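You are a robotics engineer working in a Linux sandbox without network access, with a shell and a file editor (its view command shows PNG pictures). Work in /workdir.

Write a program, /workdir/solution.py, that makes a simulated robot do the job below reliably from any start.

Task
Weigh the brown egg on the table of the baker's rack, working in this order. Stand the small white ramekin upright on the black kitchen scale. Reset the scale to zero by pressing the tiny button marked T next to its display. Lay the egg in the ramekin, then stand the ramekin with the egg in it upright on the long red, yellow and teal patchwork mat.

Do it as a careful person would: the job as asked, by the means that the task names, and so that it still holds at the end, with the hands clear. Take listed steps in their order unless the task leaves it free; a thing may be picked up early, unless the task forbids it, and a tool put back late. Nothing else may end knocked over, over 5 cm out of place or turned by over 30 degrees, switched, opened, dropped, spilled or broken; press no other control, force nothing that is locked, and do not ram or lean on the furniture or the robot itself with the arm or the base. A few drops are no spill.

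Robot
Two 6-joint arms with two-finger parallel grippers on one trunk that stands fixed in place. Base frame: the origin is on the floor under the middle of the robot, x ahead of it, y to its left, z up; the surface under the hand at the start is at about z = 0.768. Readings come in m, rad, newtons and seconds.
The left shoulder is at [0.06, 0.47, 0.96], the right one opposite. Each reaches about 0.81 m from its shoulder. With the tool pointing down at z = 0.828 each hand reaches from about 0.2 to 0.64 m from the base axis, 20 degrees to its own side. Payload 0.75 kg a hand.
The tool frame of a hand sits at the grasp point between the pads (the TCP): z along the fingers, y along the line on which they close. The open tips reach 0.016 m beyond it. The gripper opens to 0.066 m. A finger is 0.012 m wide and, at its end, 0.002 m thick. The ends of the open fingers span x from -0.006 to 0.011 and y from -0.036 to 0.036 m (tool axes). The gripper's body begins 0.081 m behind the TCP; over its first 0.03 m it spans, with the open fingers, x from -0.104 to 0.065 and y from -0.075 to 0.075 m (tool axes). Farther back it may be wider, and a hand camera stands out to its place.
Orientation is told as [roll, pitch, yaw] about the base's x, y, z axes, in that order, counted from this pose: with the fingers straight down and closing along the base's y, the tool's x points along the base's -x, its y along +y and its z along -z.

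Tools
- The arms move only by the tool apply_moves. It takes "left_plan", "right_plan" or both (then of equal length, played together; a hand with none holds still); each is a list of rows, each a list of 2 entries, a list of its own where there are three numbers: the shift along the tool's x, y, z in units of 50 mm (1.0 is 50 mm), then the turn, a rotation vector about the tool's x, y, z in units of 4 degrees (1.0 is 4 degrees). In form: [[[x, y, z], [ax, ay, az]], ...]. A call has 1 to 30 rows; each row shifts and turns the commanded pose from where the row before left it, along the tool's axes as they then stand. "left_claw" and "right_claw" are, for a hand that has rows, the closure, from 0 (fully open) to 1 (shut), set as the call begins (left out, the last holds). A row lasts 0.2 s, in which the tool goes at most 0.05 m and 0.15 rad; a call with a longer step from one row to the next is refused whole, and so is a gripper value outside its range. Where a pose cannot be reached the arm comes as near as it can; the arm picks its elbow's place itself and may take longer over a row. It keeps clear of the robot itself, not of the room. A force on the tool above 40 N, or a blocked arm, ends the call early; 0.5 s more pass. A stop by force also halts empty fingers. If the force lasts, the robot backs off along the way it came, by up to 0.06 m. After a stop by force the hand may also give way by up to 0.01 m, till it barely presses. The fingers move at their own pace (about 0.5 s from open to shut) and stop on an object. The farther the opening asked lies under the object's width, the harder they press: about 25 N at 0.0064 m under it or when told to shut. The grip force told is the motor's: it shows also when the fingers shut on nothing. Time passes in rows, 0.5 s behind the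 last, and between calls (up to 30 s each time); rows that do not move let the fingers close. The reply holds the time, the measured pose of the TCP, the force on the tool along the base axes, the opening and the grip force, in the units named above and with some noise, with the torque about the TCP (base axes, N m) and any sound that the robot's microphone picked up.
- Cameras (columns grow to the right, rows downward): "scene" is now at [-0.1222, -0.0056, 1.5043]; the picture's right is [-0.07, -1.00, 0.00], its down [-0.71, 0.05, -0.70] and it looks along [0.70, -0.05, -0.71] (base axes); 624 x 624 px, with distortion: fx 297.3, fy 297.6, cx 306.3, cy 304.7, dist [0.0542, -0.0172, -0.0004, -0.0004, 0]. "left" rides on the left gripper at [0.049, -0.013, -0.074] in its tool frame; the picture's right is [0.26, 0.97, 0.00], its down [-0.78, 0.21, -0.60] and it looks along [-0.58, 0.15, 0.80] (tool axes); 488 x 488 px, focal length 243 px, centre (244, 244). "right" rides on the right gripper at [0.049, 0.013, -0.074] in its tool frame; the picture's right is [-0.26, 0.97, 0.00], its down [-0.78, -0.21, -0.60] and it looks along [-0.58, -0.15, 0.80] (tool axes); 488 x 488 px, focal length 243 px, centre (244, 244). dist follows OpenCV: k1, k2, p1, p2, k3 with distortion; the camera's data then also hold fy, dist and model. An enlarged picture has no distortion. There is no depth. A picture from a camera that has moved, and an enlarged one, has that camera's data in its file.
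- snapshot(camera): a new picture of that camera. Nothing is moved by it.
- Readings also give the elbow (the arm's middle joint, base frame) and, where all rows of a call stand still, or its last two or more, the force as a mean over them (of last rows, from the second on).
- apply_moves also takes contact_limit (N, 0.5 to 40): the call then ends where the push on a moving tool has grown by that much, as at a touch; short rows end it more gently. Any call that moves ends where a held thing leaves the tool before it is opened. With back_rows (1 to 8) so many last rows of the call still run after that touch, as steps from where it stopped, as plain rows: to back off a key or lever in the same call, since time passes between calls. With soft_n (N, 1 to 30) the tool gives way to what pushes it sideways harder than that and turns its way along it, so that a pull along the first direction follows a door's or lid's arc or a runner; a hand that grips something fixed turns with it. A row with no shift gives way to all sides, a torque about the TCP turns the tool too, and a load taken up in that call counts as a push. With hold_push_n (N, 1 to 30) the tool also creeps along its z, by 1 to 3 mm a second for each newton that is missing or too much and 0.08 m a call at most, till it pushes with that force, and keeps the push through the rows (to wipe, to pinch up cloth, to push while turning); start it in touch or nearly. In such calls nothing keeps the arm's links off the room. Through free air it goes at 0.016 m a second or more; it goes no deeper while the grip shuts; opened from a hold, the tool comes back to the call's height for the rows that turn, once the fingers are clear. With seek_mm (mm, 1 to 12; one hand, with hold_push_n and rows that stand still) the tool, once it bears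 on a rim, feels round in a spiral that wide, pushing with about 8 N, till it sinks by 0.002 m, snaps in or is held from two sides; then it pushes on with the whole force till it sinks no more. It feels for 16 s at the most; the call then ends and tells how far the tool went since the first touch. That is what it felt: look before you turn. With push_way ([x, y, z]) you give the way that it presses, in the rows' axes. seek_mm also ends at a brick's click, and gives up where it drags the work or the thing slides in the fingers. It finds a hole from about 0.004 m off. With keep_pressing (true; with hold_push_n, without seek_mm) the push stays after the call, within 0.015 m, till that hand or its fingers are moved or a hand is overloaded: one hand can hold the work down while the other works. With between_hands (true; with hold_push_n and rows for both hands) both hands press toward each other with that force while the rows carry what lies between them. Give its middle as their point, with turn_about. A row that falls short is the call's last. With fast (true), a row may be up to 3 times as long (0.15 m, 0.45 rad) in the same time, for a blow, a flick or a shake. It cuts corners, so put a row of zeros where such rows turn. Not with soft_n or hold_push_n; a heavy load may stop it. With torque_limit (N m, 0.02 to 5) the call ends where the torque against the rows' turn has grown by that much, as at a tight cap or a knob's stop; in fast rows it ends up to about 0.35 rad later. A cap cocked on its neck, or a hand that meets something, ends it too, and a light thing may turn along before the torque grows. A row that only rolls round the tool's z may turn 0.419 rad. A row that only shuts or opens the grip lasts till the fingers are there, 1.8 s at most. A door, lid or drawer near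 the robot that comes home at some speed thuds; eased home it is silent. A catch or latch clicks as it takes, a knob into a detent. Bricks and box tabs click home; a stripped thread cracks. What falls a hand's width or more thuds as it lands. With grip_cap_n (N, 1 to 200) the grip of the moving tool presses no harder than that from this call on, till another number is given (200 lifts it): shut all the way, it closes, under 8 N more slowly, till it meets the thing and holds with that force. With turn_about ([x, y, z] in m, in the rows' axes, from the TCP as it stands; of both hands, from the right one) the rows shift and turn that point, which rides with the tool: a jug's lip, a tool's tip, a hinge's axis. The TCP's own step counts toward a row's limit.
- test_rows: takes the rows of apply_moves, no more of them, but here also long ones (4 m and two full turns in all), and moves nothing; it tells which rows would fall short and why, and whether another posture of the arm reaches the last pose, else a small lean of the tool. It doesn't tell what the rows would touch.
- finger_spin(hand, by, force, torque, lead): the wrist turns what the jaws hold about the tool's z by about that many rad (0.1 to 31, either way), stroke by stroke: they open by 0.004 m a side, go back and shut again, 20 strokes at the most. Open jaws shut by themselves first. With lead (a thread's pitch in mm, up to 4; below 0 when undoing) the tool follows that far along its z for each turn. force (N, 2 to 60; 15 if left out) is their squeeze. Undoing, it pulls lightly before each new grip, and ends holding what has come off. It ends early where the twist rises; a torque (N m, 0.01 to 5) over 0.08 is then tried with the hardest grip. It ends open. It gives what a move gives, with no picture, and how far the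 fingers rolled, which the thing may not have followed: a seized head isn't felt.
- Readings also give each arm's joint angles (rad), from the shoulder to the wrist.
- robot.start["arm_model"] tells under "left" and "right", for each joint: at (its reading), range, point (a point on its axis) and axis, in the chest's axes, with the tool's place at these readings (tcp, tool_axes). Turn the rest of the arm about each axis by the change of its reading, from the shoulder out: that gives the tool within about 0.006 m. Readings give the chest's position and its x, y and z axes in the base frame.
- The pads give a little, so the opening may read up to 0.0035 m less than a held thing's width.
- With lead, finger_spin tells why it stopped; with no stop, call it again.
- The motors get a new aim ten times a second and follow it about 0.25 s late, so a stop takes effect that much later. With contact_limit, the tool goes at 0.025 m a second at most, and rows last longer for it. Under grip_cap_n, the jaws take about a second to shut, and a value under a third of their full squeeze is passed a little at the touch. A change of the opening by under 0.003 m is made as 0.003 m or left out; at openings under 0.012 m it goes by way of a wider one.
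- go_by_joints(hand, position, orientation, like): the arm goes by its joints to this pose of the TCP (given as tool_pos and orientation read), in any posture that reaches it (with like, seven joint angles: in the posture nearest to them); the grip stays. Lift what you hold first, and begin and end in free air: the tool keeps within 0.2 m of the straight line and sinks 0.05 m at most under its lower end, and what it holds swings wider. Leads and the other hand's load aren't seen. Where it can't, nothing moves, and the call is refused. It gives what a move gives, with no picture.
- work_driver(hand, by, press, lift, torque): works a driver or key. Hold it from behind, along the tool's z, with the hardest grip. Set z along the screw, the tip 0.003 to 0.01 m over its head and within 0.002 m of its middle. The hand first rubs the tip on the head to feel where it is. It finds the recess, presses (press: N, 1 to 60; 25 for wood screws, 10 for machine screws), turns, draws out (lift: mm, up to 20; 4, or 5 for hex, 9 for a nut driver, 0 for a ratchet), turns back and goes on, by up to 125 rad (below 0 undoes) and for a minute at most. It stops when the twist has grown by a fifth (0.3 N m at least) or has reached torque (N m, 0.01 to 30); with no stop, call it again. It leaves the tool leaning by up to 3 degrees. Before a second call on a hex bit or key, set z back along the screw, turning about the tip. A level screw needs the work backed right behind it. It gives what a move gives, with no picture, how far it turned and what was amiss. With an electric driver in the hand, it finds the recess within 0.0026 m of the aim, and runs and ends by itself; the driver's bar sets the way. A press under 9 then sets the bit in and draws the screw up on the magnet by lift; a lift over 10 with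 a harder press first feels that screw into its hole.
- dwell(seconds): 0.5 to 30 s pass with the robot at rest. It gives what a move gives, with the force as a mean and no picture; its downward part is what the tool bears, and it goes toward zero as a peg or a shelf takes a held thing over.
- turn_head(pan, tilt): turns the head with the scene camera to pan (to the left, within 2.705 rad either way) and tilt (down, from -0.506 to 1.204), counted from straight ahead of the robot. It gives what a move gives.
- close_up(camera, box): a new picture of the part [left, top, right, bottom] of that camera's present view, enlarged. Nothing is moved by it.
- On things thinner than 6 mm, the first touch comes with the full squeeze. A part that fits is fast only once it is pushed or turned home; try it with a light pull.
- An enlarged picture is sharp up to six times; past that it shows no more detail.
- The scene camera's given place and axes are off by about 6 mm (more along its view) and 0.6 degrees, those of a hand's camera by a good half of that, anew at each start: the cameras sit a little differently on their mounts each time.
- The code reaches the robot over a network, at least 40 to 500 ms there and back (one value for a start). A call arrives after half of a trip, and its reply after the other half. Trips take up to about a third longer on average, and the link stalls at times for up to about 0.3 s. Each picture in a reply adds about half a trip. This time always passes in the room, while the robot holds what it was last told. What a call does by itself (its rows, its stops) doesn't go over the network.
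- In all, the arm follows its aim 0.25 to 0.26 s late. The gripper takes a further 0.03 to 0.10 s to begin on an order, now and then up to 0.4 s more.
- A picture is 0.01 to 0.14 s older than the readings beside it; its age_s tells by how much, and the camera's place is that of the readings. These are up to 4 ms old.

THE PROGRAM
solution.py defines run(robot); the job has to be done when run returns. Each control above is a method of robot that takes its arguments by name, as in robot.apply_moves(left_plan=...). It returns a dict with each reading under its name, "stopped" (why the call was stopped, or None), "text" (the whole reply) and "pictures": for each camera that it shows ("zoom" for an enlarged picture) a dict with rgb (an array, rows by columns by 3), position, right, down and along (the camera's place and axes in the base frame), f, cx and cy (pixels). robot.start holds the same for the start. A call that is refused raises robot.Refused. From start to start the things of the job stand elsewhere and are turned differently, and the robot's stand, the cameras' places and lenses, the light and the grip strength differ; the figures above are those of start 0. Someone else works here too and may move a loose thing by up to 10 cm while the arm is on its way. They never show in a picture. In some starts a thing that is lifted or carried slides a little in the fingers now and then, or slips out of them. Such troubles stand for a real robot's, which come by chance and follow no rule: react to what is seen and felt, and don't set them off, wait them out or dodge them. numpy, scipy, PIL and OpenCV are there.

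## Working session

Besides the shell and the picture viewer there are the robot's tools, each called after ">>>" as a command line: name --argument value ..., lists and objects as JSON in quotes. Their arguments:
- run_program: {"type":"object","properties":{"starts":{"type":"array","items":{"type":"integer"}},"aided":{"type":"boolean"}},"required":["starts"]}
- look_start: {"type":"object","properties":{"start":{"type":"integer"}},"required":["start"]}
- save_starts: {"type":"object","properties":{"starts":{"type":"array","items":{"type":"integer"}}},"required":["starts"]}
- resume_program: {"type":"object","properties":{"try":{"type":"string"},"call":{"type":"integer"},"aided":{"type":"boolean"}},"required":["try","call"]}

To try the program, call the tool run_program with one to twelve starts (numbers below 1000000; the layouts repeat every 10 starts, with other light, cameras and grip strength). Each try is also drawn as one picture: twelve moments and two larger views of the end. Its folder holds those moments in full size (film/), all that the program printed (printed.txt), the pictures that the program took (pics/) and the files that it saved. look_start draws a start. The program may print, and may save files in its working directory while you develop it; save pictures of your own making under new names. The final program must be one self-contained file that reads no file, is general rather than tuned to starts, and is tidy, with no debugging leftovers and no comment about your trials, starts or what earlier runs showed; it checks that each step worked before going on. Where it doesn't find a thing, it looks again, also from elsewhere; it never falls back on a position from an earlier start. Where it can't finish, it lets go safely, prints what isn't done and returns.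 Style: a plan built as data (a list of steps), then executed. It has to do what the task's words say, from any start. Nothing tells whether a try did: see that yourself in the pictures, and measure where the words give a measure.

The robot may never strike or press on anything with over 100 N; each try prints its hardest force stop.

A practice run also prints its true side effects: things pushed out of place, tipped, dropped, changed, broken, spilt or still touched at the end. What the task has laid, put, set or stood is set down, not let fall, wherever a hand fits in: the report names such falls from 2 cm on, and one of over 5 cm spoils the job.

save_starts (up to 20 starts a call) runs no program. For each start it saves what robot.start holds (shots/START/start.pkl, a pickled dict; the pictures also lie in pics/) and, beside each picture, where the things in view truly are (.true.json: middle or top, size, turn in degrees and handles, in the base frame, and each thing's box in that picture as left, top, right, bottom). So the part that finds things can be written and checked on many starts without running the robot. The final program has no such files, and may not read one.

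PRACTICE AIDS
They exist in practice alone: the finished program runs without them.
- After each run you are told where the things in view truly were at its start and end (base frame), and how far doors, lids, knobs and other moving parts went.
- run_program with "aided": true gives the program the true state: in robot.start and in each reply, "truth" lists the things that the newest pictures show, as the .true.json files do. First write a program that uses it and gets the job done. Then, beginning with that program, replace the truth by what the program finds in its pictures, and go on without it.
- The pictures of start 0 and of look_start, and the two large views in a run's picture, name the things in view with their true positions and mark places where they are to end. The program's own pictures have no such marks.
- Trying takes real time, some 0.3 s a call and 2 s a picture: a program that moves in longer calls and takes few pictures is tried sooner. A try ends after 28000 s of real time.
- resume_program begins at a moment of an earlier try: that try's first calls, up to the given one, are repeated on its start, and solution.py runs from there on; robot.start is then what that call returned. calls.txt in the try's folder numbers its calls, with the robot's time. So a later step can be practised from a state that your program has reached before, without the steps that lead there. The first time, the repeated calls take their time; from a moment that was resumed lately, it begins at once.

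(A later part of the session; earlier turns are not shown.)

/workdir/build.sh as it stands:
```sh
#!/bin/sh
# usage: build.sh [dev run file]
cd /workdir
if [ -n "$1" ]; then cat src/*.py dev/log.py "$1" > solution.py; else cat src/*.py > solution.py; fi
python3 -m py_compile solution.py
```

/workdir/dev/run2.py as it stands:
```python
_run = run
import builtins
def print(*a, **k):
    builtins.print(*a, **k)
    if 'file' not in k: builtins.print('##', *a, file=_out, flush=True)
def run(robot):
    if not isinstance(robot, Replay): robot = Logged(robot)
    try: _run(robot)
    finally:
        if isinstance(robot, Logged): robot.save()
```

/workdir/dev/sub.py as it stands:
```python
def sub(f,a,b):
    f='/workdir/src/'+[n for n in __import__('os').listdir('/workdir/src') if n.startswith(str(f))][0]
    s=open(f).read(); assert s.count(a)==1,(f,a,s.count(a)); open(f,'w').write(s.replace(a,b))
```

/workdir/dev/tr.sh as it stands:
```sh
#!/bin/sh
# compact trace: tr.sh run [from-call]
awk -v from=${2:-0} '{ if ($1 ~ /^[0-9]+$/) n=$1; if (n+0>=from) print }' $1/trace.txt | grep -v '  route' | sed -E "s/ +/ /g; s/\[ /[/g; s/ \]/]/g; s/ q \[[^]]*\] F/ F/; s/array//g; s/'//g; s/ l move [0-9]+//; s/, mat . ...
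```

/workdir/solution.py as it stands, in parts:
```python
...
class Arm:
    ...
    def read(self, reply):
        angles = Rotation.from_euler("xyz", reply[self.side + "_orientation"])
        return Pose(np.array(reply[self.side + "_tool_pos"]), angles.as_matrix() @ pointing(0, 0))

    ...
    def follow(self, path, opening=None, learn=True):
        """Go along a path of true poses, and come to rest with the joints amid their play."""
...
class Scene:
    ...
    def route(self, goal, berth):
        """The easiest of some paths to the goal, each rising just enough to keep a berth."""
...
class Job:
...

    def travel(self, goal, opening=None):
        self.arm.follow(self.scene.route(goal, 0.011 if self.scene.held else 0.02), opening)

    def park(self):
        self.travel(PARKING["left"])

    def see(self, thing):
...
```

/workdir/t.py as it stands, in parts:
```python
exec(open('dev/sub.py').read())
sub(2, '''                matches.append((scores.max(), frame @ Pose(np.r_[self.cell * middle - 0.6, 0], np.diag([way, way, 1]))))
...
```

```bash
cd /workdir; dev/tr.sh runs/035_start118 8 200 | head -30
```

```text
10 survey 3.0s [scale [438.4 211.2 788.] y-0 t0, ramekin [464.8 71.3 770.] y-0 t0, egg [625.1 76.3 791.2] y8 t0
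## Next: stand the ramekin on the scale
 choose 0.8s c1.1 az -55 tilt 15 q [-0.82, 0.95, 1.12, -0.05, 0.82, 0.16]
11 [431.4 63.2 876.3] miss [0. -0.3 0.9] F [7.0, -9.3, 0.6] w 0.0659
12 look 0.3s [ramekin [463.8 71.2 770.] y-0 t0] e [0.1 0.2 0.2 1. 2.7 0.] [9.9 1. -0.4] 
 choose 0.9s c1.0 az -55 tilt 10 q [-0.84, 0.97, 1.04, -0.04, 0.9, 0.12]
13 [438.1 52. 835.1] miss [-0.2 -0.7 1.5] F [9.8, -11.3, -0.5] w 0.032
14 look 0.1s [ramekin [463.7 71.4 770.] y-0 t0] e [0.1 0.2 0.2 1.3 3.2 -0.1] [10.5 -0.7 -0.1] 
15 [438. 52.3 827.1] miss [0.6 -0.1 1.3] F [1.4, -0.3, -1.8] w 0.032
16 [438. 52.3 803.1] miss [0.1 0.7 2.] F [5.9, -5.3, 0.2] w 0.032
17 grip 200 0.0093 30.7
18 [437.6 52.8 819.2] miss [0.2 0.8 1.4] F [-5.0, 7.4, -2.7] w 0.0093
19 look 0.1s [ramekin [462.6 71.3 785.4] y-0 t1] e [0.1 0.2 0.2 1.3 3.2 -0.1] [10.5 -0.7 -0.1] (([7.9, 30.4, 34.5]), np.float64(19.7))
 choose 0.0s c0.4 az -28 tilt 10 q [-0.56, 0.88, 1.14, -0.03, 0.88, -0.06]
20 [530.4 184.1 837.8] miss [-0.1 1.7 -0.3] F [-7.8, 4.2, -3.9] w 0.0075
21 check scale [438.4 211.2 788.] y-0 t0
22 look 0.1s [ramekin [541.1 212.1 797.6] y27 t1] e [0.1 0.2 0.2 1.3 3.2 -0.1] [10.5 -0.7 -0.1] (([10.4, 29.4, 38.8]), np.float64(24.1))
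 choose 0.0s c0.4 az -28 tilt 10 q [-0.56, 0.89, 1.11, -0.02, 0.91, -0.06]
23 [532.6 183.8 836.2] miss [-0.5 -0. 0.7] F [-7.4, 4.7, -3.5] w 0.0075
24 [532.6 183.8 824.2] miss [0.7 -0.5 3.] F [-4.7, 2.2, -2.0] w 0.0074
25 [533.3 183.3 827.2] miss [0. 0.2 1.4] F [2.2, -0.8, -0.6] w 0.0274
26 [533.3 183.3 857.2] miss [-0.1 0.3 1.] F [-4.7, 2.2, -2.9] w 0.0274
27 [250. 330. 990.] miss [-0. -0.4 0.3] F [-2.8, 3.3, -0.7] w 0.0274
 filled False 0.046
30 survey 3.4s [scale [438.6 216.3 788.] y-1 t0, ramekin [546.4 209. 788.] y26 t0, egg [625.1 76.3 791.2] y8 t0
## Next: reset the scale to zero
 choose 0.0s c0.2 az -39 tilt 0 q [-0.7, 0.83, 1.29, -0.02, 0.96, -0.01]
31 [438.8 160. 882.] miss [-0.6 0.5 1.4] F [-9.3, 7.6, -2.4] w 0.0659
32 look 0.2s [scale [439.2 215.9 788.] y-1 t0, ramekin [545.8 208.3 788.] y26 t0, egg [621.7 78. 791.8] y11 t7] e [0.1 0.2 0.2 1.2 3.5 -0.3] [14.4 -1.5 -0.2] 
 choose 0.1s c0.2 az -39 tilt 0 q [-0.7, 0.82, 1.31, -0.02, 0.94, -0.01]
```

View /workdir/m0.png

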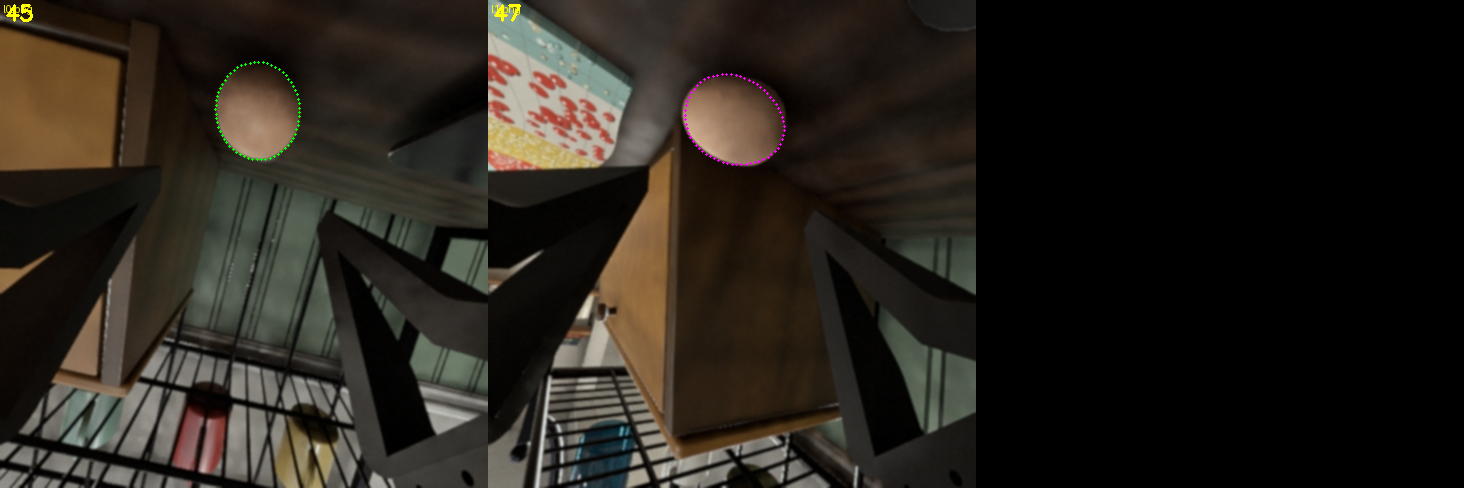

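```bash
cd /workdir; python3 - <<'E'
exec(open('dev/sub.py').read())
sub(5, '''    def travel(self, goal, opening=None):
        self.arm.follow(self.scene.route(goal, 0.011 if self.scene.held else 0.02), opening)
''', '''    def travel(self, goal, opening=None):
        """Go by a free way. A load may slip out, so it is carried low, and the egg lowest."""
        scene = self.scene
        berth = 0.02 if not scene.held else 0.011 if scene.held is self.egg or scene.nested else 0.016
        self.arm.follow(scene.route(goal, berth), opening)
''')
E
cat dev/trace.py dev/run2.py > dev/cur.py; ./build.sh dev/cur.py; grep -n "def travel" -A5 solution.py
```

```text
1301:    def travel(self, goal, opening=None):
1302-        """Go by a free way. A load may slip out, so it is carried low, and the egg lowest."""
1303-        scene = self.scene
1304-        berth = 0.02 if not scene.held else 0.011 if scene.held is self.egg or scene.nested else 0.016
1305-        self.arm.follow(scene.route(goal, berth), opening)
1306-
```

>>> run_program --starts '[120,121,122,123,124,125,126,127,128,129]'

```text
start 120: the program ran to its end; ended at 228 s after 114 calls; force stops 0; side effects: none; picture: runs/036_start120/film.png
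truly, at the start (base frame, m): ramekin middle [0.506, 0.101, 0.787], turned -1.0 degrees; kitchen scale pan top [0.538, 0.26, 0.788], turned -90.0 degrees; kitchen scale tare button middle [0.434, 0.205, 0.789], slid to -0.0 (shut 0.0, open 0.002); hen egg middle [0.595, 0.117, 0.791], turned -16.0 degrees; quilted table mat middle [0.481, -0.183, 0.773], its own corners [[0.552, -0.424, 0.773], [0.551, 0.052, 0.773], [0.413, 0.058, 0.773], [0.414, -0.419, 0.773]], 100% lying open; bread box door middle [0.614, -0.165, 0.882], turned to -0.0 degrees (shut 0.0, open 92.0); kitchen scale middle [0.52, 0.26, 0.779], turned -90.0 degrees; blue canning jar middle [0.665, -0.2, 1.181], turned 90.0 degrees
truly, at the end (base frame, m): ramekin middle [0.477, -0.01, 0.793], turned 67.0 degrees; kitchen scale pan top [0.538, 0.26, 0.788], turned -90.0 degrees; kitchen scale tare button middle [0.434, 0.205, 0.789], slid to -0.0 (shut 0.0, open 0.002); hen egg middle [0.478, -0.011, 0.806], turned 7.0 degrees; quilted table mat middle [0.481, -0.183, 0.773], its own corners [[0.552, -0.424, 0.773], [0.551, 0.052, 0.773], [0.413, 0.058, 0.773], [0.414, -0.419, 0.773]], 100% lying open; kitchen scale middle [0.52, 0.26, 0.779], turned -90.0 degrees
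truly, parts that move: kitchen scale tare button slides from 0 (shut) to 2 (open) mm: -0 at the start, -0 to 2 on the way, -0 at the end; bread box door turns from 0 (shut) to 92 (open) degrees: -0 at the start, -0 to -0 on the way, -0 at the end; microwave start button slides from 0 (shut) to 2 (open) mm: -0 at the start, -0 to -0 on the way, -0 at the end
Next: stand the ramekin on the scale
Next: reset the scale to zero
Next: lay the egg in the ramekin
Next: stand the ramekin with the egg on the mat
Trouble: the left arm stopped: stopped in row 7 (left hand): the held thing left the tool; the commanded pose is now the measured one
Next: stand the ramekin with the egg on the mat
All steps are done.

start 121: the program ran to its end; ended at 203 s after 115 calls; force stops 0; side effects: none; picture: runs/036_start121/film.png
truly, at the start (base frame, m): ramekin middle [0.36, 0.022, 0.787], turned 90.0 degrees; kitchen scale pan top [0.488, 0.16, 0.788], turned -90.0 degrees; kitchen scale tare button middle [0.384, 0.105, 0.789], slid to -0.0 (shut 0.0, open 0.002); hen egg middle [0.486, -0.009, 0.791], turned -14.0 degrees; quilted table mat middle [0.431, -0.283, 0.773], its own corners [[0.502, -0.524, 0.773], [0.501, -0.048, 0.773], [0.363, -0.042, 0.773], [0.364, -0.519, 0.773]], 100% lying open; kitchen scale middle [0.47, 0.16, 0.779], turned -90.0 degrees; bread box door middle [0.564, -0.265, 0.882], turned to -0.0 degrees (shut 0.0, open 92.0); blue canning jar middle [0.615, -0.3, 1.181], turned 90.0 degrees; bread box middle [0.689, -0.265, 0.884], turned -90.0 degrees
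truly, at the end (base frame, m): ramekin middle [0.43, -0.111, 0.793], turned 9.0 degrees; kitchen scale pan top [0.488, 0.16, 0.788], turned -90.0 degrees; kitchen scale tare button middle [0.384, 0.105, 0.789], slid to -0.0 (shut 0.0, open 0.002); hen egg middle [0.429, -0.111, 0.806], turned -130.0 degrees; quilted table mat middle [0.431, -0.283, 0.773], its own corners [[0.502, -0.524, 0.773], [0.501, -0.048, 0.773], [0.363, -0.042, 0.773], [0.364, -0.519, 0.773]], 100% lying open; kitchen scale middle [0.47, 0.16, 0.779], turned -90.0 degrees; bread box door middle [0.564, -0.265, 0.882], turned to -0.0 degrees (shut 0.0, open 92.0); microwave stop button middle [0.501, 0.611, 1.068], slid to -0.0 (shut 0.0, open 0.002); microwave start button middle [0.539, 0.583, 1.068], slid to -0.0 (shut 0.0, open 0.002); microwave timer dial middle [0.513, 0.586, 1.15], turned to 0.0 degrees (shut 0.0, open 270.0); blue canning jar middle [0.615, -0.3, 1.181], turned 90.0 degrees
truly, parts that move: kitchen scale tare button slides from 0 (shut) to 2 (open) mm: -0 at the start, -0 to 2 on the way, -0 at the end; bread box door turns from 0 (shut) to 92 (open) degrees: -0 at the start, -0 to -0 on the way, -0 at the end; microwave stop button slides from 0 (shut) to 2 (open) mm: -0 at the start, -0 to -0 on the way, -0 at the end; microwave start button slides from 0 (shut) to 2 (open) mm: -0 at the start, -0 to -0 on the way, -0 at the end; microwave timer dial turns from 0 (shut) to 270 (open) degrees: 0 at the start, 0 to 0 on the way, 0 at the end
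Next: stand the ramekin on the scale
Next: reset the scale to zero
Next: lay the egg in the ramekin
Next: stand the ramekin with the egg on the mat
Trouble: the fingers have too little of the rim
Next: stand the ramekin with the egg on the mat
All steps are done.

start 122: the program ran to its end; ended at 201 s after 97 calls; force stops 0; side effects: none; picture: runs/036_start122/film.png
truly, at the start (base frame, m): ramekin middle [0.357, 0.011, 0.787], turned -163.0 degrees; kitchen scale pan top [0.488, 0.16, 0.788], turned -90.0 degrees; kitchen scale tare button middle [0.384, 0.105, 0.789], slid to -0.0 (shut 0.0, open 0.002); hen egg middle [0.494, 0.013, 0.791], turned -23.0 degrees; quilted table mat middle [0.431, -0.283, 0.773], its own corners [[0.502, -0.524, 0.773], [0.501, -0.048, 0.773], [0.363, -0.042, 0.773], [0.364, -0.519, 0.773]], 100% lying open; kitchen scale middle [0.47, 0.16, 0.779], turned -90.0 degrees; bread box door middle [0.564, -0.265, 0.882], turned to -0.0 degrees (shut 0.0, open 92.0); blue canning jar middle [0.615, -0.3, 1.181], turned 90.0 degrees
truly, at the end (base frame, m): ramekin middle [0.423, -0.104, 0.793], turned 83.0 degrees; kitchen scale pan top [0.488, 0.16, 0.788], turned -90.0 degrees; kitchen scale tare button middle [0.384, 0.105, 0.789], slid to -0.0 (shut 0.0, open 0.002); hen egg middle [0.423, -0.105, 0.806], turned -147.0 degrees; quilted table mat middle [0.431, -0.283, 0.773], its own corners [[0.502, -0.524, 0.773], [0.501, -0.048, 0.773], [0.363, -0.042, 0.773], [0.364, -0.519, 0.773]], 100% lying open; kitchen scale middle [0.47, 0.16, 0.779], turned -90.0 degrees; bread box door middle [0.564, -0.265, 0.882], turned to -0.0 degrees (shut 0.0, open 92.0); microwave stop button middle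 [0.501, 0.611, 1.068], slid to -0.0 (shut 0.0, open 0.002); microwave start button middle [0.539, 0.583, 1.068], slid to -0.0 (shut 0.0, open 0.002); microwave timer dial middle [0.513, 0.586, 1.15], turned to 0.0 degrees (shut 0.0, open 270.0); blue canning jar middle [0.615, -0.3, 1.181], turned 90.0 degrees
truly, parts that move: kitchen scale tare button slides from 0 (shut) to 2 (open) mm: -0 at the start, -0 to 2 on the way, -0 at the end; bread box door turns from 0 (shut) to 92 (open) degrees: -0 at the start, -0 to -0 on the way, -0 at the end; microwave stop button slides from 0 (shut) to 2 (open) mm: -0 at the start, -0 to -0 on the way, -0 at the end; microwave start button slides from 0 (shut) to 2 (open) mm: -0 at the start, -0 to -0 on the way, -0 at the end; microwave timer dial turns from 0 (shut) to 270 (open) degrees: 0 at the start, 0 to 0 on the way, 0 at the end
Next: stand the ramekin on the scale
Next: reset the scale to zero
Next: lay the egg in the ramekin
Next: stand the ramekin with the egg on the mat
All steps are done.

start 123: the program ran to its end; ended at 263 s after 117 calls; force stops 0; side effects: none; picture: runs/036_start123/film.png
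truly, at the start (base frame, m): ramekin middle [0.408, 0.065, 0.787], turned 20.0 degrees; kitchen scale pan top [0.488, 0.21, 0.788], turned -90.0 degrees; kitchen scale tare button middle [0.384, 0.155, 0.789], slid to -0.0 (shut 0.0, open 0.002); hen egg middle [0.568, 0.052, 0.791], turned -59.0 degrees; quilted table mat middle [0.431, -0.233, 0.773], its own corners [[0.502, -0.474, 0.773], [0.501, 0.002, 0.773], [0.363, 0.008, 0.773], [0.364, -0.469, 0.773]], 100% lying open; bread box door middle [0.564, -0.215, 0.882], turned to -0.0 degrees (shut 0.0, open 92.0); kitchen scale middle [0.47, 0.21, 0.779], turned -90.0 degrees; blue canning jar middle [0.615, -0.25, 1.181], turned 90.0 degrees; bread box middle [0.689, -0.215, 0.884], turned -90.0 degrees
truly, at the end (base frame, m): ramekin middle [0.426, -0.06, 0.793], turned -68.0 degrees; kitchen scale pan top [0.488, 0.21, 0.788], turned -90.0 degrees; hen egg middle [0.426, -0.06, 0.807], turned -126.0 degrees; quilted table mat middle [0.431, -0.233, 0.773], its own corners [[0.502, -0.474, 0.773], [0.501, 0.002, 0.773], [0.363, 0.008, 0.773], [0.364, -0.469, 0.773]], 100% lying open; kitchen scale middle [0.47, 0.21, 0.779], turned -90.0 degrees; bread box door middle [0.564, -0.215, 0.882], turned to -0.0 degrees (shut 0.0, open 92.0); microwave stop button middle [0.501, 0.661, 1.068], slid to -0.0 (shut 0.0, open 0.002); microwave start button middle [0.539, 0.633, 1.068], slid to -0.0 (shut 0.0, open 0.002); blue canning jar middle [0.615, -0.25, 1.181], turned 90.0 degrees; microwave timer dial middle [0.513, 0.636, 1.15], turned to 0.0 degrees (shut 0.0, open 270.0)
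truly, parts that move: kitchen scale tare button slides from 0 (shut) to 2 (open) mm: -0 at the start, -0 to 2 on the way, -0 at the end; bread box door turns from 0 (shut) to 92 (open) degrees: -0 at the start, -0 to -0 on the way, -0 at the end; microwave stop button slides from 0 (shut) to 2 (open) mm: -0 at the start, -0 to -0 on the way, -0 at the end; microwave start button slides from 0 (shut) to 2 (open) mm: -0 at the start, -0 to -0 on the way, -0 at the end; microwave timer dial turns from 0 (shut) to 270 (open) degrees: 0 at the start, 0 to 0 on the way, 0 at the end
Next: stand the ramekin on the scale
Next: reset the scale to zero
Next: lay the egg in the ramekin
Next: stand the ramekin with the egg on the mat
Trouble: the fingers have too little of the rim
Next: stand the ramekin with the egg on the mat
All steps are done.

start 124: the program ran to its end; ended at 217 s after 115 calls; force stops 0; side effects: none; picture: runs/036_start124/film.png
truly, at the start (base frame, m): ramekin middle [0.471, 0.06, 0.787], turned 23.0 degrees; kitchen scale pan top [0.538, 0.21, 0.788], turned -90.0 degrees; kitchen scale tare button middle [0.434, 0.155, 0.789], slid to -0.0 (shut 0.0, open 0.002); hen egg middle [0.601, 0.046, 0.791], turned -169.0 degrees; quilted table mat middle [0.481, -0.232, 0.773], its own corners [[0.553, -0.474, 0.773], [0.551, 0.003, 0.773], [0.413, 0.008, 0.773], [0.414, -0.469, 0.773]], 100% lying open; kitchen scale middle [0.52, 0.21, 0.779], turned -90.0 degrees; bread box door middle [0.614, -0.215, 0.882], turned to -0.0 degrees (shut 0.0, open 92.0); blue canning jar middle [0.665, -0.25, 1.181], turned 90.0 degrees
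truly, at the end (base frame, m): ramekin middle [0.474, -0.064, 0.793], turned -15.0 degrees; kitchen scale pan top [0.538, 0.21, 0.788], turned -90.0 degrees; hen egg middle [0.474, -0.063, 0.807], turned 129.0 degrees; quilted table mat middle [0.481, -0.232, 0.773], its own corners [[0.553, -0.474, 0.773], [0.551, 0.003, 0.773], [0.413, 0.008, 0.773], [0.414, -0.469, 0.773]], 100% lying open; kitchen scale middle [0.52, 0.21, 0.779], turned -90.0 degrees; bread box door middle [0.614, -0.215, 0.882], turned to -0.0 degrees (shut 0.0, open 92.0)
truly, parts that move: kitchen scale tare button slides from 0 (shut) to 2 (open) mm: -0 at the start, -0 to 2 on the way, -0 at the end; bread box door turns from 0 (shut) to 92 (open) degrees: -0 at the start, -0 to -0 on the way, -0 at the end; microwave start button slides from 0 (shut) to 2 (open) mm: -0 at the start, -0 to -0 on the way, -0 at the end
Next: stand the ramekin on the scale
Next: reset the scale to zero
Next: lay the egg in the ramekin
Next: stand the ramekin with the egg on the mat
All steps are done.

start 125: the program ran to its end; ended at 174 s after 96 calls; force stops 0; side effects: none; picture: runs/036_start125/film.png
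truly, at the start (base frame, m): ramekin middle [0.358, 0.011, 0.787], turned -65.0 degrees; kitchen scale pan top [0.438, 0.16, 0.788], turned -90.0 degrees; kitchen scale tare button middle [0.334, 0.105, 0.789], slid to -0.0 (shut 0.0, open 0.002); hen egg middle [0.6, 0.011, 0.791], turned -33.0 degrees; quilted table mat middle [0.381, -0.283, 0.773], its own corners [[0.452, -0.524, 0.773], [0.451, -0.048, 0.773], [0.313, -0.042, 0.773], [0.314, -0.519, 0.773]], 100% lying open; kitchen scale middle [0.42, 0.16, 0.779], turned -90.0 degrees; blue canning jar middle [0.565, -0.3, 1.181], turned 90.0 degrees; bread box door middle [0.514, -0.265, 0.882], turned to -0.0 degrees (shut 0.0, open 92.0); mug middle [0.702, 0.185, 1.172], turned -165.0 degrees; mug middle [0.701, 0.02, 1.172], turned 180.0 degrees
truly, at the end (base frame, m): ramekin middle [0.374, -0.114, 0.793], turned -31.0 degrees; kitchen scale pan top [0.438, 0.16, 0.788], turned -90.0 degrees; kitchen scale tare button middle [0.334, 0.105, 0.789], slid to -0.0 (shut 0.0, open 0.002); hen egg middle [0.375, -0.116, 0.806], turned -34.0 degrees; quilted table mat middle [0.381, -0.283, 0.773], its own corners [[0.452, -0.524, 0.773], [0.451, -0.048, 0.773], [0.313, -0.042, 0.773], [0.314, -0.519, 0.773]], 100% lying open; kitchen scale middle [0.42, 0.16, 0.779], turned -90.0 degrees; bread box door middle [0.514, -0.265, 0.882], turned to -0.0 degrees (shut 0.0, open 92.0); microwave stop button middle [0.451, 0.611, 1.068], slid to -0.0 (shut 0.0, open 0.002); microwave start button middle [0.489, 0.583, 1.068], slid to -0.0 (shut 0.0, open 0.002); blue canning jar middle [0.565, -0.3, 1.181], turned 90.0 degrees; microwave timer dial middle [0.463, 0.586, 1.15], turned to 0.0 degrees (shut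 0.0, open 270.0); air fryer timer dial middle [0.328, 0.732, 0.815], turned to 0.0 degrees (shut 0.0, open 240.0); microwave door middle [0.284, 0.747, 1.152], turned to 0.0 degrees (shut 0.0, open 100.0)
truly, parts that move: kitchen scale tare button slides from 0 (shut) to 2 (open) mm: -0 at the start, -0 to 2 on the way, -0 at the end; bread box door turns from 0 (shut) to 92 (open) degrees: -0 at the start, -0 to -0 on the way, -0 at the end; microwave stop button slides from 0 (shut) to 2 (open) mm: -0 at the start, -0 to -0 on the way, -0 at the end; microwave start button slides from 0 (shut) to 2 (open) mm: -0 at the start, -0 to -0 on the way, -0 at the end; microwave timer dial turns from 0 (shut) to 270 (open) degrees: 0 at the start, 0 to 0 on the way, 0 at the end; air fryer timer dial turns from 0 (shut) to 240 (open) degrees: 0 at the start, 0 to 0 on the way, 0 at the end; microwave door turns from 0 (shut) to 100 (open) degrees: 0 at the start, 0 to 0 on the way, 0 at the end
Next: stand the ramekin on the scale
Next: reset the scale to zero
Next: lay the egg in the ramekin
Next: stand the ramekin with the egg on the mat
All steps are done.

start 126: the program ran to its end; ended at 280 s after 133 calls; force stops 0; side effects: none; picture: runs/036_start126/film.png
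truly, at the start (base frame, m): ramekin middle [0.38, 0.01, 0.787], turned 90.0 degrees; kitchen scale pan top [0.488, 0.16, 0.788], turned -90.0 degrees; kitchen scale tare button middle [0.384, 0.105, 0.789], slid to -0.0 (shut 0.0, open 0.002); hen egg middle [0.653, 0.009, 0.791], turned -153.0 degrees; quilted table mat middle [0.431, -0.283, 0.773], its own corners [[0.502, -0.524, 0.773], [0.501, -0.048, 0.773], [0.363, -0.042, 0.773], [0.364, -0.519, 0.773]], 100% lying open; bread box door middle [0.564, -0.265, 0.882], turned to -0.0 degrees (shut 0.0, open 92.0); kitchen scale middle [0.47, 0.16, 0.779], turned -90.0 degrees; blue canning jar middle [0.615, -0.3, 1.181], turned 90.0 degrees; bread box middle [0.689, -0.265, 0.884], turned -90.0 degrees; mug middle [0.752, -0.145, 1.172], turned 165.0 degrees; mug middle [0.754, -0.311, 1.172], turned 150.0 degrees
truly, at the end (base frame, m): ramekin middle [0.428, -0.11, 0.793], turned 152.0 degrees; kitchen scale pan top [0.488, 0.16, 0.788], turned -90.0 degrees; kitchen scale tare button middle [0.384, 0.105, 0.789], slid to -0.0 (shut 0.0, open 0.002); hen egg middle [0.426, -0.112, 0.808], turned 171.0 degrees; quilted table mat middle [0.431, -0.283, 0.773], its own corners [[0.502, -0.524, 0.773], [0.501, -0.048, 0.773], [0.363, -0.042, 0.773], [0.364, -0.519, 0.773]], 100% lying open; kitchen scale middle [0.47, 0.16, 0.779], turned -90.0 degrees; microwave stop button middle [0.501, 0.611, 1.068], slid to -0.0 (shut 0.0, open 0.002); bread box door middle [0.564, -0.265, 0.882], turned to -0.0 degrees (shut 0.0, open 92.0); microwave start button middle [0.539, 0.583, 1.068], slid to -0.0 (shut 0.0, open 0.002); microwave timer dial middle [0.513, 0.586, 1.15], turned to 0.0 degrees (shut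 0.0, open 270.0); blue canning jar middle [0.615, -0.3, 1.181], turned 90.0 degrees; microwave door middle [0.334, 0.747, 1.152], turned to 0.0 degrees (shut 0.0, open 100.0); air fryer timer dial middle [0.378, 0.732, 0.815], turned to 0.0 degrees (shut 0.0, open 240.0)
truly, parts that move: kitchen scale tare button slides from 0 (shut) to 2 (open) mm: -0 at the start, -0 to 2 on the way, -0 at the end; bread box door turns from 0 (shut) to 92 (open) degrees: -0 at the start, -0 to -0 on the way, -0 at the end; microwave stop button slides from 0 (shut) to 2 (open) mm: -0 at the start, -0 to -0 on the way, -0 at the end; microwave start button slides from 0 (shut) to 2 (open) mm: -0 at the start, -0 to -0 on the way, -0 at the end; microwave timer dial turns from 0 (shut) to 270 (open) degrees: 0 at the start, 0 to 0 on the way, 0 at the end; microwave door turns from 0 (shut) to 100 (open) degrees: 0 at the start, 0 to 0 on the way, 0 at the end; air fryer timer dial turns from 0 (shut) to 240 (open) degrees: 0 at the start, 0 to 0 on the way, 0 at the end
Next: stand the ramekin on the scale
Next: reset the scale to zero
Next: lay the egg in the ramekin
Next: stand the ramekin with the egg on the mat
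Trouble: the left arm stopped: stopped in row 7 (left hand): the held thing left the tool; the commanded pose is now the measured one
Next: stand the ramekin with the egg on the mat
All steps are done.

start 127: the program ran to its end; ended at 250 s after 124 calls; force stops 0; side effects: none; picture: runs/036_start127/film.png
truly, at the start (base frame, m): ramekin middle [0.363, 0.118, 0.787], turned -2.0 degrees; kitchen scale pan top [0.488, 0.26, 0.788], turned -90.0 degrees; kitchen scale tare button middle [0.384, 0.205, 0.789], slid to -0.0 (shut 0.0, open 0.002); hen egg middle [0.463, 0.119, 0.791], turned -36.0 degrees; quilted table mat middle [0.431, -0.183, 0.773], its own corners [[0.502, -0.424, 0.773], [0.501, 0.052, 0.773], [0.363, 0.058, 0.773], [0.364, -0.419, 0.773]], 100% lying open; bread box door middle [0.564, -0.165, 0.882], turned to -0.0 degrees (shut 0.0, open 92.0); kitchen scale middle [0.47, 0.26, 0.779], turned -90.0 degrees; blue canning jar middle [0.615, -0.2, 1.181], turned 90.0 degrees; bread box middle [0.689, -0.165, 0.884], turned -90.0 degrees; mug middle [0.752, 0.285, 1.172], turned -165.0 degrees; mug middle [0.751, 0.12, 1.172], turned 180.0 degrees
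truly, at the end (base frame, m): ramekin middle [0.434, -0.009, 0.793], turned 4.0 degrees; kitchen scale pan top [0.488, 0.26, 0.788], turned -90.0 degrees; hen egg middle [0.435, -0.01, 0.808], turned -87.0 degrees; quilted table mat middle [0.431, -0.183, 0.773], its own corners [[0.502, -0.424, 0.773], [0.501, 0.052, 0.773], [0.363, 0.058, 0.773], [0.364, -0.419, 0.773]], 100% lying open; kitchen scale middle [0.47, 0.26, 0.779], turned -90.0 degrees; bread box door middle [0.564, -0.165, 0.882], turned to -0.0 degrees (shut 0.0, open 92.0)
truly, parts that move: kitchen scale tare button slides from 0 (shut) to 2 (open) mm: -0 at the start, -0 to 1.9 on the way, -0 at the end; bread box door turns from 0 (shut) to 92 (open) degrees: -0 at the start, -0 to -0 on the way, -0 at the end
Next: stand the ramekin on the scale
Next: reset the scale to zero
Next: lay the egg in the ramekin
Trouble: the ramekin isn't where it was
Next: lay the egg in the ramekin
Next: stand the ramekin with the egg on the mat
All steps are done.

start 128: the program ran to its end; ended at 238 s after 111 calls; force stops 0; side effects: none; picture: runs/036_start128/film.png
truly, at the start (base frame, m): ramekin middle [0.461, 0.071, 0.787], turned 180.0 degrees; kitchen scale pan top [0.538, 0.21, 0.788], turned -90.0 degrees; kitchen scale tare button middle [0.434, 0.155, 0.789], slid to -0.0 (shut 0.0, open 0.002); hen egg middle [0.622, 0.076, 0.791], turned 8.0 degrees; quilted table mat middle [0.481, -0.233, 0.773], its own corners [[0.552, -0.474, 0.773], [0.551, 0.002, 0.773], [0.413, 0.008, 0.773], [0.414, -0.469, 0.773]], 100% lying open; bread box door middle [0.614, -0.215, 0.882], turned to -0.0 degrees (shut 0.0, open 92.0); kitchen scale middle [0.52, 0.21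, 0.779], turned -90.0 degrees; blue canning jar middle [0.665, -0.25, 1.181], turned 90.0 degrees
truly, at the end (base frame, m): ramekin middle [0.471, -0.065, 0.793], turned -149.0 degrees; kitchen scale pan top [0.538, 0.21, 0.788], turned -90.0 degrees; hen egg middle [0.472, -0.066, 0.807], turned 4.0 degrees; quilted table mat middle [0.481, -0.233, 0.773], its own corners [[0.552, -0.474, 0.773], [0.551, 0.002, 0.773], [0.413, 0.008, 0.773], [0.414, -0.469, 0.773]], 100% lying open; kitchen scale middle [0.52, 0.21, 0.779], turned -90.0 degrees; bread box door middle [0.614, -0.215, 0.882], turned to -0.0 degrees (shut 0.0, open 92.0)
truly, parts that move: kitchen scale tare button slides from 0 (shut) to 2 (open) mm: -0 at the start, -0 to -0 on the way, -0 at the end; bread box door turns from 0 (shut) to 92 (open) degrees: -0 at the start, -0 to -0 on the way, -0 at the end; microwave stop button slides from 0 (shut) to 2 (open) mm: -0 at the start, -0 to -0 on the way, -0 at the end; microwave start button slides from 0 (shut) to 2 (open) mm: -0 at the start, -0 to -0 on the way, -0 at the end
Next: stand the ramekin on the scale
Trouble: the ramekin isn't where it was
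Next: stand the ramekin on the scale
Next: reset the scale to zero
Next: lay the egg in the ramekin
Next: stand the ramekin with the egg on the mat
All steps are done.

start 129: the program ran to its end; ended at 278 s after 134 calls; force stops 0; side effects: none; picture: runs/036_start129/film.png
truly, at the start (base frame, m): ramekin middle [0.413, 0.073, 0.787], turned 7.0 degrees; kitchen scale pan top [0.538, 0.21, 0.788], turned -90.0 degrees; kitchen scale tare button middle [0.434, 0.155, 0.789], slid to -0.0 (shut 0.0, open 0.002); hen egg middle [0.69, 0.09, 0.791], turned -98.0 degrees; quilted table mat middle [0.481, -0.233, 0.773], its own corners [[0.552, -0.474, 0.773], [0.551, 0.002, 0.773], [0.413, 0.008, 0.773], [0.414, -0.469, 0.773]], 100% lying open; bread box door middle [0.614, -0.215, 0.882], turned to -0.0 degrees (shut 0.0, open 92.0); blue canning jar middle [0.665, -0.25, 1.181], turned 90.0 degrees; kitchen scale middle [0.52, 0.21, 0.779], turned -90.0 degrees
truly, at the end (base frame, m): ramekin middle [0.473, -0.065, 0.793], turned 54.0 degrees; kitchen scale pan top [0.538, 0.21, 0.788], turned -90.0 degrees; kitchen scale tare button middle [0.434, 0.155, 0.789], slid to -0.0 (shut 0.0, open 0.002); hen egg middle [0.473, -0.064, 0.806], turned -4.0 degrees; quilted table mat middle [0.481, -0.233, 0.773], its own corners [[0.552, -0.474, 0.773], [0.551, 0.002, 0.773], [0.413, 0.008, 0.773], [0.414, -0.469, 0.773]], 100% lying open; kitchen scale middle [0.52, 0.21, 0.779], turned -90.0 degrees; bread box door middle [0.614, -0.215, 0.882], turned to -0.0 degrees (shut 0.0, open 92.0)
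truly, parts that move: kitchen scale tare button slides from 0 (shut) to 2 (open) mm: -0 at the start, -0 to 2 on the way, -0 at the end; bread box door turns from 0 (shut) to 92 (open) degrees: -0 at the start, -0 to -0 on the way, -0 at the end; microwave stop button slides from 0 (shut) to 2 (open) mm: -0 at the start, -0 to -0 on the way, -0 at the end; microwave start button slides from 0 (shut) to 2 (open) mm: -0 at the start, -0 to -0 on the way, -0 at the end
Next: stand the ramekin on the scale
Trouble: the ramekin isn't where it was
Next: stand the ramekin on the scale
Next: reset the scale to zero
Next: lay the egg in the ramekin
Next: stand the ramekin with the egg on the mat
All steps are done.
```

```bash
cd /workdir; dev/tr.sh runs/036_start128 28 180 | head -34; ls runs/036_start128/pics | tr '\n' ' '
```

```text
28 check scale [447.5 206.4 788.] y-0 t0
29 look 0.1s [ramekin [555.2 206. 801.7] y21 t0] e [0.1 0.3 0.2 1.1 2.8 -0.2] [26.2 -6.9 -0.4] (([11. , 30.2, 32.1]), np.float64(19.2))
 choose 0.0s c0.4 az -28 tilt 19 q [-0.56, 0.78, 1.36, -0.04, 0.61, -0.05]
30 [538.3 180.7 831.] miss [2. 0.3 1.8] F [-9.1, 6.9, -2.2] w 0.0098
31 [538.3 180.7 819.] miss [0.4 -1.5 4.] F [9.5, -6.4, 2.1] w 0.0098
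32 [538.7 179.2 823.1] miss [-0.6 0.6 -0.5] F [1.9, -0.8, -2.2] w 0.0297
33 [538.7 179.2 853.1] miss [-0.4 -0.5 2.3] F [9.4, -5.2, 0.2] w 0.0297
34 [250. 330. 990.] miss [0.4 -1. -0.7] F [-0.7, 2.5, 0.5] w 0.0297
 filled False 0.036
37 survey 1.9s [scale [447.5 206.4 788.] y-0 t0, ramekin [550.2 205.9 788.] y21 t0, egg [638.8 69.9 791.2] y9 t0
## Next: reset the scale to zero
 choose 0.0s c0.2 az -39 tilt 0 q [-0.71, 0.82, 1.3, -0.02, 0.96, -0.02]
38 [448.9 150.1 882.] miss [-1.7 -0.3 -0.2] F [-1.3, 2.2, -2.2] w 0.0658
39 look 0.2s [scale [451.1 204.4 788.] y-0 t0, ramekin [550.6 203.6 788.] y21 t0, egg [634. 72.9 791.5] y12 t7] e [0.1 0.3 0.2 1.1 3.1 -0.5] [27. -6.8 -0.4] 
 choose 0.0s c0.2 az -39 tilt 0 q [-0.71, 0.83, 1.28, -0.02, 0.96, -0.02]
40 [452.6 148.1 827.] miss [-1. -0.3 -0.1] F [6.7, -6.0, -1.1] w 0.0497
41 look 0.2s [scale [451.2 204.5 787.9] y-0 t0, egg [634.4 72.7 791.4] y14 t9] e [0.1 0.2 0.3 1.2 3. -0.6] [26.6 -7.2 0.5] 
42 grip 200 0.0 26.0
43 [452.7 148.2 812.9] miss [-1.8 0. 1.3] F [-7.9, 6.1, -2.5] w 0.0
44 [452.7 148.2 812.9] miss [0.6 -0. 2.2] F [-2.5, 2.3, -1.5] w 0.0
45 [452.7 148.2 812.9] miss [0.5 0.2 1.3] F [-8.1, 6.5, -2.2] w 0.0
46 [452.7 148.2 812.9] miss [0.9 -0.1 1.2] F [-9.3, 6.6, -2.0] w 0.0
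47 [452.7 148.2 812.9] miss [0.8 -0.2 1.] F [-3.3, 2.8, -0.8] w 0.0
48 [452.7 148.2 795.9] miss [2.1 -1.3 8.3] F [-11.6, 9.7, 2.8] w 0.0
49 [452.7 148.2 831.9] miss [-1.2 0.6 -1.] F [-6.9, 5.5, -3.8] w 0.0
50 [250. 330. 990.] miss [0. -1. -0.5] F [-2.9, 1.4, -0.2] w 0.0
 filled False 0.037
53 survey 3.1s [scale [447.5 206.4 788.] y-0 t0, ramekin [550.2 205.9 788.] y21 t0, egg [638.8 69.9 791.2] y9 t0
54 zero? True
## Next: lay the egg in the ramekin
 choose 1.0s c5.3 az 2 tilt 50 q [-0.79, 1.24, 0.77, 0.99, 0.67, -1.47]
56 [595.5 68.7 855.1] miss [-0.1 1. 0.1] F [-5.1, 5.8, -0.3] w 0.0661
57 look 0.1s [egg [635.4 71.6 791.5] y9 t7] e [0.1 0.4 0.4 0.9 2.5 -0.9] [28.2 -7.9 0.7] 
 choose 1.0s c5.4 az 1 tilt 50 q [-0.79, 1.22, 0.82, 1.02, 0.66, -1.5]
000_left.json 000_left.png 000_right.json 000_right.png 000_scene.json 000_scene.png 005_zoom.json 005_zoom.png 009_scene.json 009_scene.png 010_zoom.json 010_zoom.png 011_zoom.json 011_zoom.png 012_zoom.json 012_zoom.png 015_left.json 015_left.png 019_zoom.json 019_zoom.png 020_zoom.json 020_zoom.png 021_zoom.json 021_zoom.png 024_left.json 024_left.png 026_left.json 026_left.png 033_left.json 033_left.png 035_zoom.json 035_zoom.png 036_left.json 036_left.png 045_zoom.json 045_zoom.png 046_zoom.json 046_zoom.png 047_zoom.json 047_zoom.png 050_left.json 050_left.png 052_left.json 052_left.png 065_zoom.json 065_zoom.png 067_zoom.json 067_zoom.png 068_zoom.json 068_zoom.png 069_zoom.json 069_zoom.png 073_left.json 073_left.png 076_left.json 076_left.png 084_left.json 084_left.png 089_left.json 089_left.png 091_left.json 091_left.png 093_left.json 093_left.png 098_left.json 098_left.png 105_zoom.json 105_zoom.png 106_zoom.json 106_zoom.png 108_zoom.json 108_zoom.png 109_zoom.json 109_zoom.png 112_left.json 112_left.png 114_left.json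 114_left.png 120_left.json 120_left.png 122_zoom.json 122_zoom.png 123_left.json 123_left.png 128_left.json 128_left.png 130_left.json 130_left.png 135_zoom.json 135_zoom.png 136_zoom.json 136_zoom.png 137_zoom.json 137_zoom.png 
```

```bash
cd /workdir; dev/tr.sh runs/036_start120 72 210 | head -40; echo; dev/tr.sh runs/036_start126 92 210 | head -40
```

```text
72 [532.2 224.8 844.7] miss [1.8 -0.3 -0.3] F [8.3, -5.0, -2.2] w 0.0205
73 [532.2 224.8 844.7] miss [0.5 -0.4 0.5] F [5.9, -3.1, -2.2] w 0.0205
74 [532.2 224.8 827.7] miss [0.1 -1.2 3.] F [-0.3, 1.5, -2.1] w 0.0205
75 grip 200 0.0093 30.0
## Trouble: the left arm stopped: stopped in row 7 (left hand): the held thing left the tool; the commanded pose is now the measured one
77 grip 200 0.0 23.9
78 [532.7 222.3 845.5] miss [-2. 0.2 -4.9] F [-10.0, 6.4, -3.7] w 0.015
80 [532.7 222.3 863.5] miss [-1.3 0.2 -4.8] F [-6.7, 4.3, -3.7] w 0.015
81 [532.7 222.3 863.5] miss [-0.5 -0.2 -1.8] F [7.2, -4.4, 0.6] w 0.015
82 hangs? False [0.76, 0.96] 324
83 [532.7 222.3 875.5] miss [-0.2 0.4 -2.] F [5.2, -3.2, -0.7] w 0.015
84 [250. 330. 990.] miss [0.1 0.8 -0.1] F [-3.1, 0.7, -1.2] w 0.015
 filled True 0.37
88 survey 0.4s [scale [425.4 257.8 788.1] y0 t0, ramekin [530.4 257.6 788.] y35 t0, egg [530.4 257.6 820.] y-35 t37
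## Next: stand the ramekin with the egg on the mat
 choose 1.5s c12.8 az -64 tilt 25 q [-0.25, 0.83, 1.28, -0.47, 0.79, 1.19]
89 [553.6 283.1 875.] miss [-2.4 -0. -1.4] F [1.2, -0.1, -2.2] w 0.0656
90 look 0.1s [ramekin [530.6 256.3 788.] y35 t0] e [0.1 0.1 0.6 -0.2 -0.2 -1.1] [-5.8 1.4 1.3] 
 choose 1.4s c12.8 az -64 tilt 25 q [-0.26, 0.84, 1.27, -0.47, 0.79, 1.18]
91 [558.4 272.2 859.3] miss [-0.8 0.4 -1.2] F [-5.7, 1.0, -3.6] w 0.0211
92 look 0.1s [ramekin [530.6 256.1 788.] y35 t0] e [0.1 0.2 0.6 -0.4 -0.3 -1.] [-6.1 1.8 1.5] 
93 [558.5 272.1 844.3] miss [1.4 1.2 -0.8] F [5.5, -0.2, -1.1] w 0.0211
94 [558.5 272.1 844.3] miss [1.5 0.4 0.6] F [4.3, -1.1, -1.9] w 0.0211
95 [558.5 272.1 844.3] miss [-0.5 -0.3 0.8] F [-7.7, 1.9, -2.6] w 0.0211
96 [558.5 272.1 827.3] miss [1.7 1.3 3.8] F [-14.3, 4.6, -0.4] w 0.0211
97 grip 200 0.0096 29.5
98 [560. 272.2 845.4] miss [1.4 -0.2 -3.] F [10.0, -2.7, -2.9] w 0.0096
99 look 0.1s [ramekin [536.4 254. 799.] y35 t0] e [0.1 0.2 0.6 -0.4 -0.3 -1.] [-6.1 1.8 1.5] (([15.3, -30.5, 41.3]), np.float64(29.0))
 choose 0.1s c1.3 az -34 tilt 26 q [-0.85, 1.04, 0.91, 0.18, 0.76, -0.33]
100 [485.3 20.2 833.3] miss [0.4 1.7 -1.6] F [2.4, -2.3, -0.8] w 0.0096
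101 check mat [472.1 -176.8 775.] y90 t0
102 look 0.0s [ramekin [472.5 -6. 788.1] y66 t0] e [0.1 0.2 0.6 -0.4 -0.3 -1.] [-6.1 1.8 1.5] (([15.2, -30.7, 41.5]), np.float64(29.2))
 choose 0.0s c1.3 az -34 tilt 25 q [-0.85, 1.04, 0.91, 0.18, 0.77, -0.33]
103 [485.4 20.3 827.5] miss [-2.3 -0.7 -0.2] F [-5.6, 6.1, -3.1] w 0.0093
104 [485.4 20.3 815.5] miss [-1. -0.1 1.9] F [-7.4, 9.4, -1.3] w 0.0093
105 [485.4 21.8 817.5] miss [-0.2 -1.2 0.4] F [1.0, -0.9, -1.8] w 0.0163
107 [485.4 21.8 835.5] miss [1.3 -1.8 -0.3] F [5.5, -7.4, -2.7] w 0.0163
108 hangs? False [0.22, 0.97] 249
109 [485.4 21.8 847.5] miss [0.3 -0.9 0.4] F [12.0, -13.7, -0.7] w 0.0163
111 [250. 330. 990.] miss [0.3 0.3 -0.6] F [0.0, -0.3, 1.3] w 0.0163

92 [460. 116.7 841.] miss [-0.7 1. -0.9] F [0.4, -0.8, -2.7] w 0.0099
93 look 0.0s [ramekin [470.6 145. 800.7] y29 t0] e [-0.6 0.3 0.4 0.6 -1.3 -0.9] [-13.1 -9.8 0.6] (([21.3, 29.8, 34.7]), np.float64(26.3))
 choose 0.1s c1.9 az -74 tilt 35 q [-0.98, 1.16, 0.75, -0.29, 0.67, 0.48]
## Trouble: the left arm stopped: stopped in row 7 (left hand): the held thing left the tool; the commanded pose is now the measured one
95 grip 200 0.0 26.0
96 [431.4 25.9 839.5] miss [-1.4 0.7 -3.2] F [-0.4, -0.6, -1.2] w 0.0148
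98 [431.4 25.9 857.5] miss [0.5 1.2 -3.5] F [5.7, -5.5, -0.4] w 0.0148
99 hangs? False [-0.63, 0.09] 551
100 [431.4 25.9 869.5] miss [0.3 1.1 -1.5] F [3.5, -2.0, -0.1] w 0.0148
101 [250. 330. 990.] miss [-0.7 -0.1 0.9] F [-3.0, 3.9, 2.2] w 0.0148
 filled True 0.348
105 survey 0.6s [scale [373.7 148.7 788.] y-0 t0, ramekin [462. 105.5 788.] y7 t0, egg [462. 105.5 820.] y123 t32
## Next: stand the ramekin with the egg on the mat
 choose 1.3s c13.7 az -72 tilt 35 q [-0.51, 0.83, 1.35, -0.76, 0.63, 1.31]
106 [482.5 146.1 892.2] miss [-1.4 0.6 -3.5] F [-5.3, 2.0, -3.1] w 0.0661
107 look 0.1s [ramekin [461.8 105.7 788.] y7 t0] e [-0.6 0.3 0.4 1.1 -1.2 -0.9] [-12.5 -10.2 1.1] 
 choose 1.1s c13.6 az -72 tilt 35 q [-0.51, 0.83, 1.36, -0.77, 0.63, 1.32]
108 [491.1 119. 858.2] miss [0.1 0.4 -1.5] F [-9.6, 4.5, -3.8] w 0.0217
109 look 0.0s [ramekin [461.8 105.7 788.] y7 t0] e [-0.6 0.3 0.5 1.2 -1.3 -0.8] [-12.5 -10.4 1.8] 
110 [491.1 119. 843.2] miss [1.2 -0. 3.1] F [-1.3, 0.8, -2.2] w 0.0213
111 [491.1 119. 843.2] miss [1.3 0.2 2.1] F [-9.7, 5.2, -1.2] w 0.0213
112 [491.1 119. 843.2] miss [1.1 -0.6 1.3] F [7.4, -3.8, -0.5] w 0.0213
113 [491.1 119. 843.2] miss [-0.5 0.3 1.7] F [1.4, -0.6, -0.6] w 0.0217
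114 [491.1 119. 843.2] miss [0.1 0.1 0.5] F [0.2, -0.7, -0.4] w 0.0217
115 [491.1 119. 826.2] miss [0.1 0.3 2.1] F [-4.2, 4.6, -0.3] w 0.0217
116 grip 200 0.0095 32.2
117 [491.1 118.9 842.6] miss [-1.3 0.1 -3.6] F [10.9, -5.1, -2.2] w 0.0095
118 look 0.0s [ramekin [461.4 106.1 797.9] y7 t1] e [-0.6 0.3 0.5 1.2 -1.3 -0.8] [-12.5 -10.4 1.8] (([20.7, -29.8, 36.5]), np.float64(27.6))
 choose 0.0s c1.8 az -44 tilt 35 q [-0.99, 1.15, 0.77, 0.22, 0.64, -0.38]
119 [434.6 -91.1 830.8] miss [-1. 1. -2.6] F [7.9, -11.9, -2.8] w 0.008
120 check mat [414.3 -285.6 775.] y89 t0
121 look 0.1s [ramekin [415.9 -115.4 787.6] y36 t1] e [-0.6 0.3 0.5 1.2 -1.3 -0.8] [-12.5 -10.4 1.8] (([20.3, -29.9, 36.3]), np.float64(27.6))
 choose 0.1s c1.9 az -44 tilt 35 q [-0.99, 1.16, 0.75, 0.24, 0.67, -0.38]
122 [434.3 -91.7 824.9] miss [-1. 0.8 -0.6] F [-9.3, 17.1, -3.5] w 0.008
123 [434.3 -91.7 812.9] miss [-0. -1.9 4.] F [5.5, -8.2, -0.9] w 0.008
124 [435.6 -92.1 816.9] miss [-1. -1.5 2.1] F [-7.7, 9.7, -2.2] w 0.0152
126 [435.6 -92.1 834.9] miss [0.2 1.4 -1.7] F [-5.2, 9.2, -0.7] w 0.0152
127 hangs? False [0.32, 0.75] 251
128 [435.6 -92.1 846.9] miss [0.2 -1.3 1.] F [9.2, -12.7, -0.7] w 0.0152
130 [250. 330. 990.] miss [-0.8 -1.7 2.] F [-1.2, 1.7, 0.7] w 0.0152
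```

```bash
cd /workdir; cat dev/mont.py | head -20; cd runs/036_start128; sed -n 45,58p calls.txt | cut -c1-200; python3 ../../dev/mont.py /workdir/m0.png 3 520 pics/046_zoom.png pics/052_left.png pics/069_zoom.png
```

```text
import sys
from PIL import Image, ImageDraw
def mont(files,out,cols=3,size=488):
    rows=(len(files)+cols-1)//cols
    W=Image.new('RGB',(size*cols,size*rows))
    for i,f in enumerate(files):
        im=Image.open(f).convert('RGB') if isinstance(f,str) else Image.fromarray(f)
        s=size/max(im.size); im=im.resize((int(im.size[0]*s),int(im.size[1]*s)),Image.LANCZOS)
        if isinstance(f,str): ImageDraw.Draw(im).text((3,3),f.split('/')[-1],fill=(255,255,0))
        W.paste(im,((i%cols)*size,(i//cols)*size))
    W.save(out)
if __name__=='__main__':
    mont(sys.argv[4:],sys.argv[1],int(sys.argv[2]),int(sys.argv[3]))
45 101.5 s apply_moves
46 103.2 s apply_moves
47 105.0 s apply_moves
48 107.9 s apply_moves
49 110.3 s apply_moves
50 115.8 s apply_moves
51 116.2 s close_up
52 116.8 s close_up
53 118.6 s close_up
54 120.5 s close_up
55 129.0 s apply_moves
56 130.0 s apply_moves
57 130.2 s snapshot
58 133.7 s apply_moves
```

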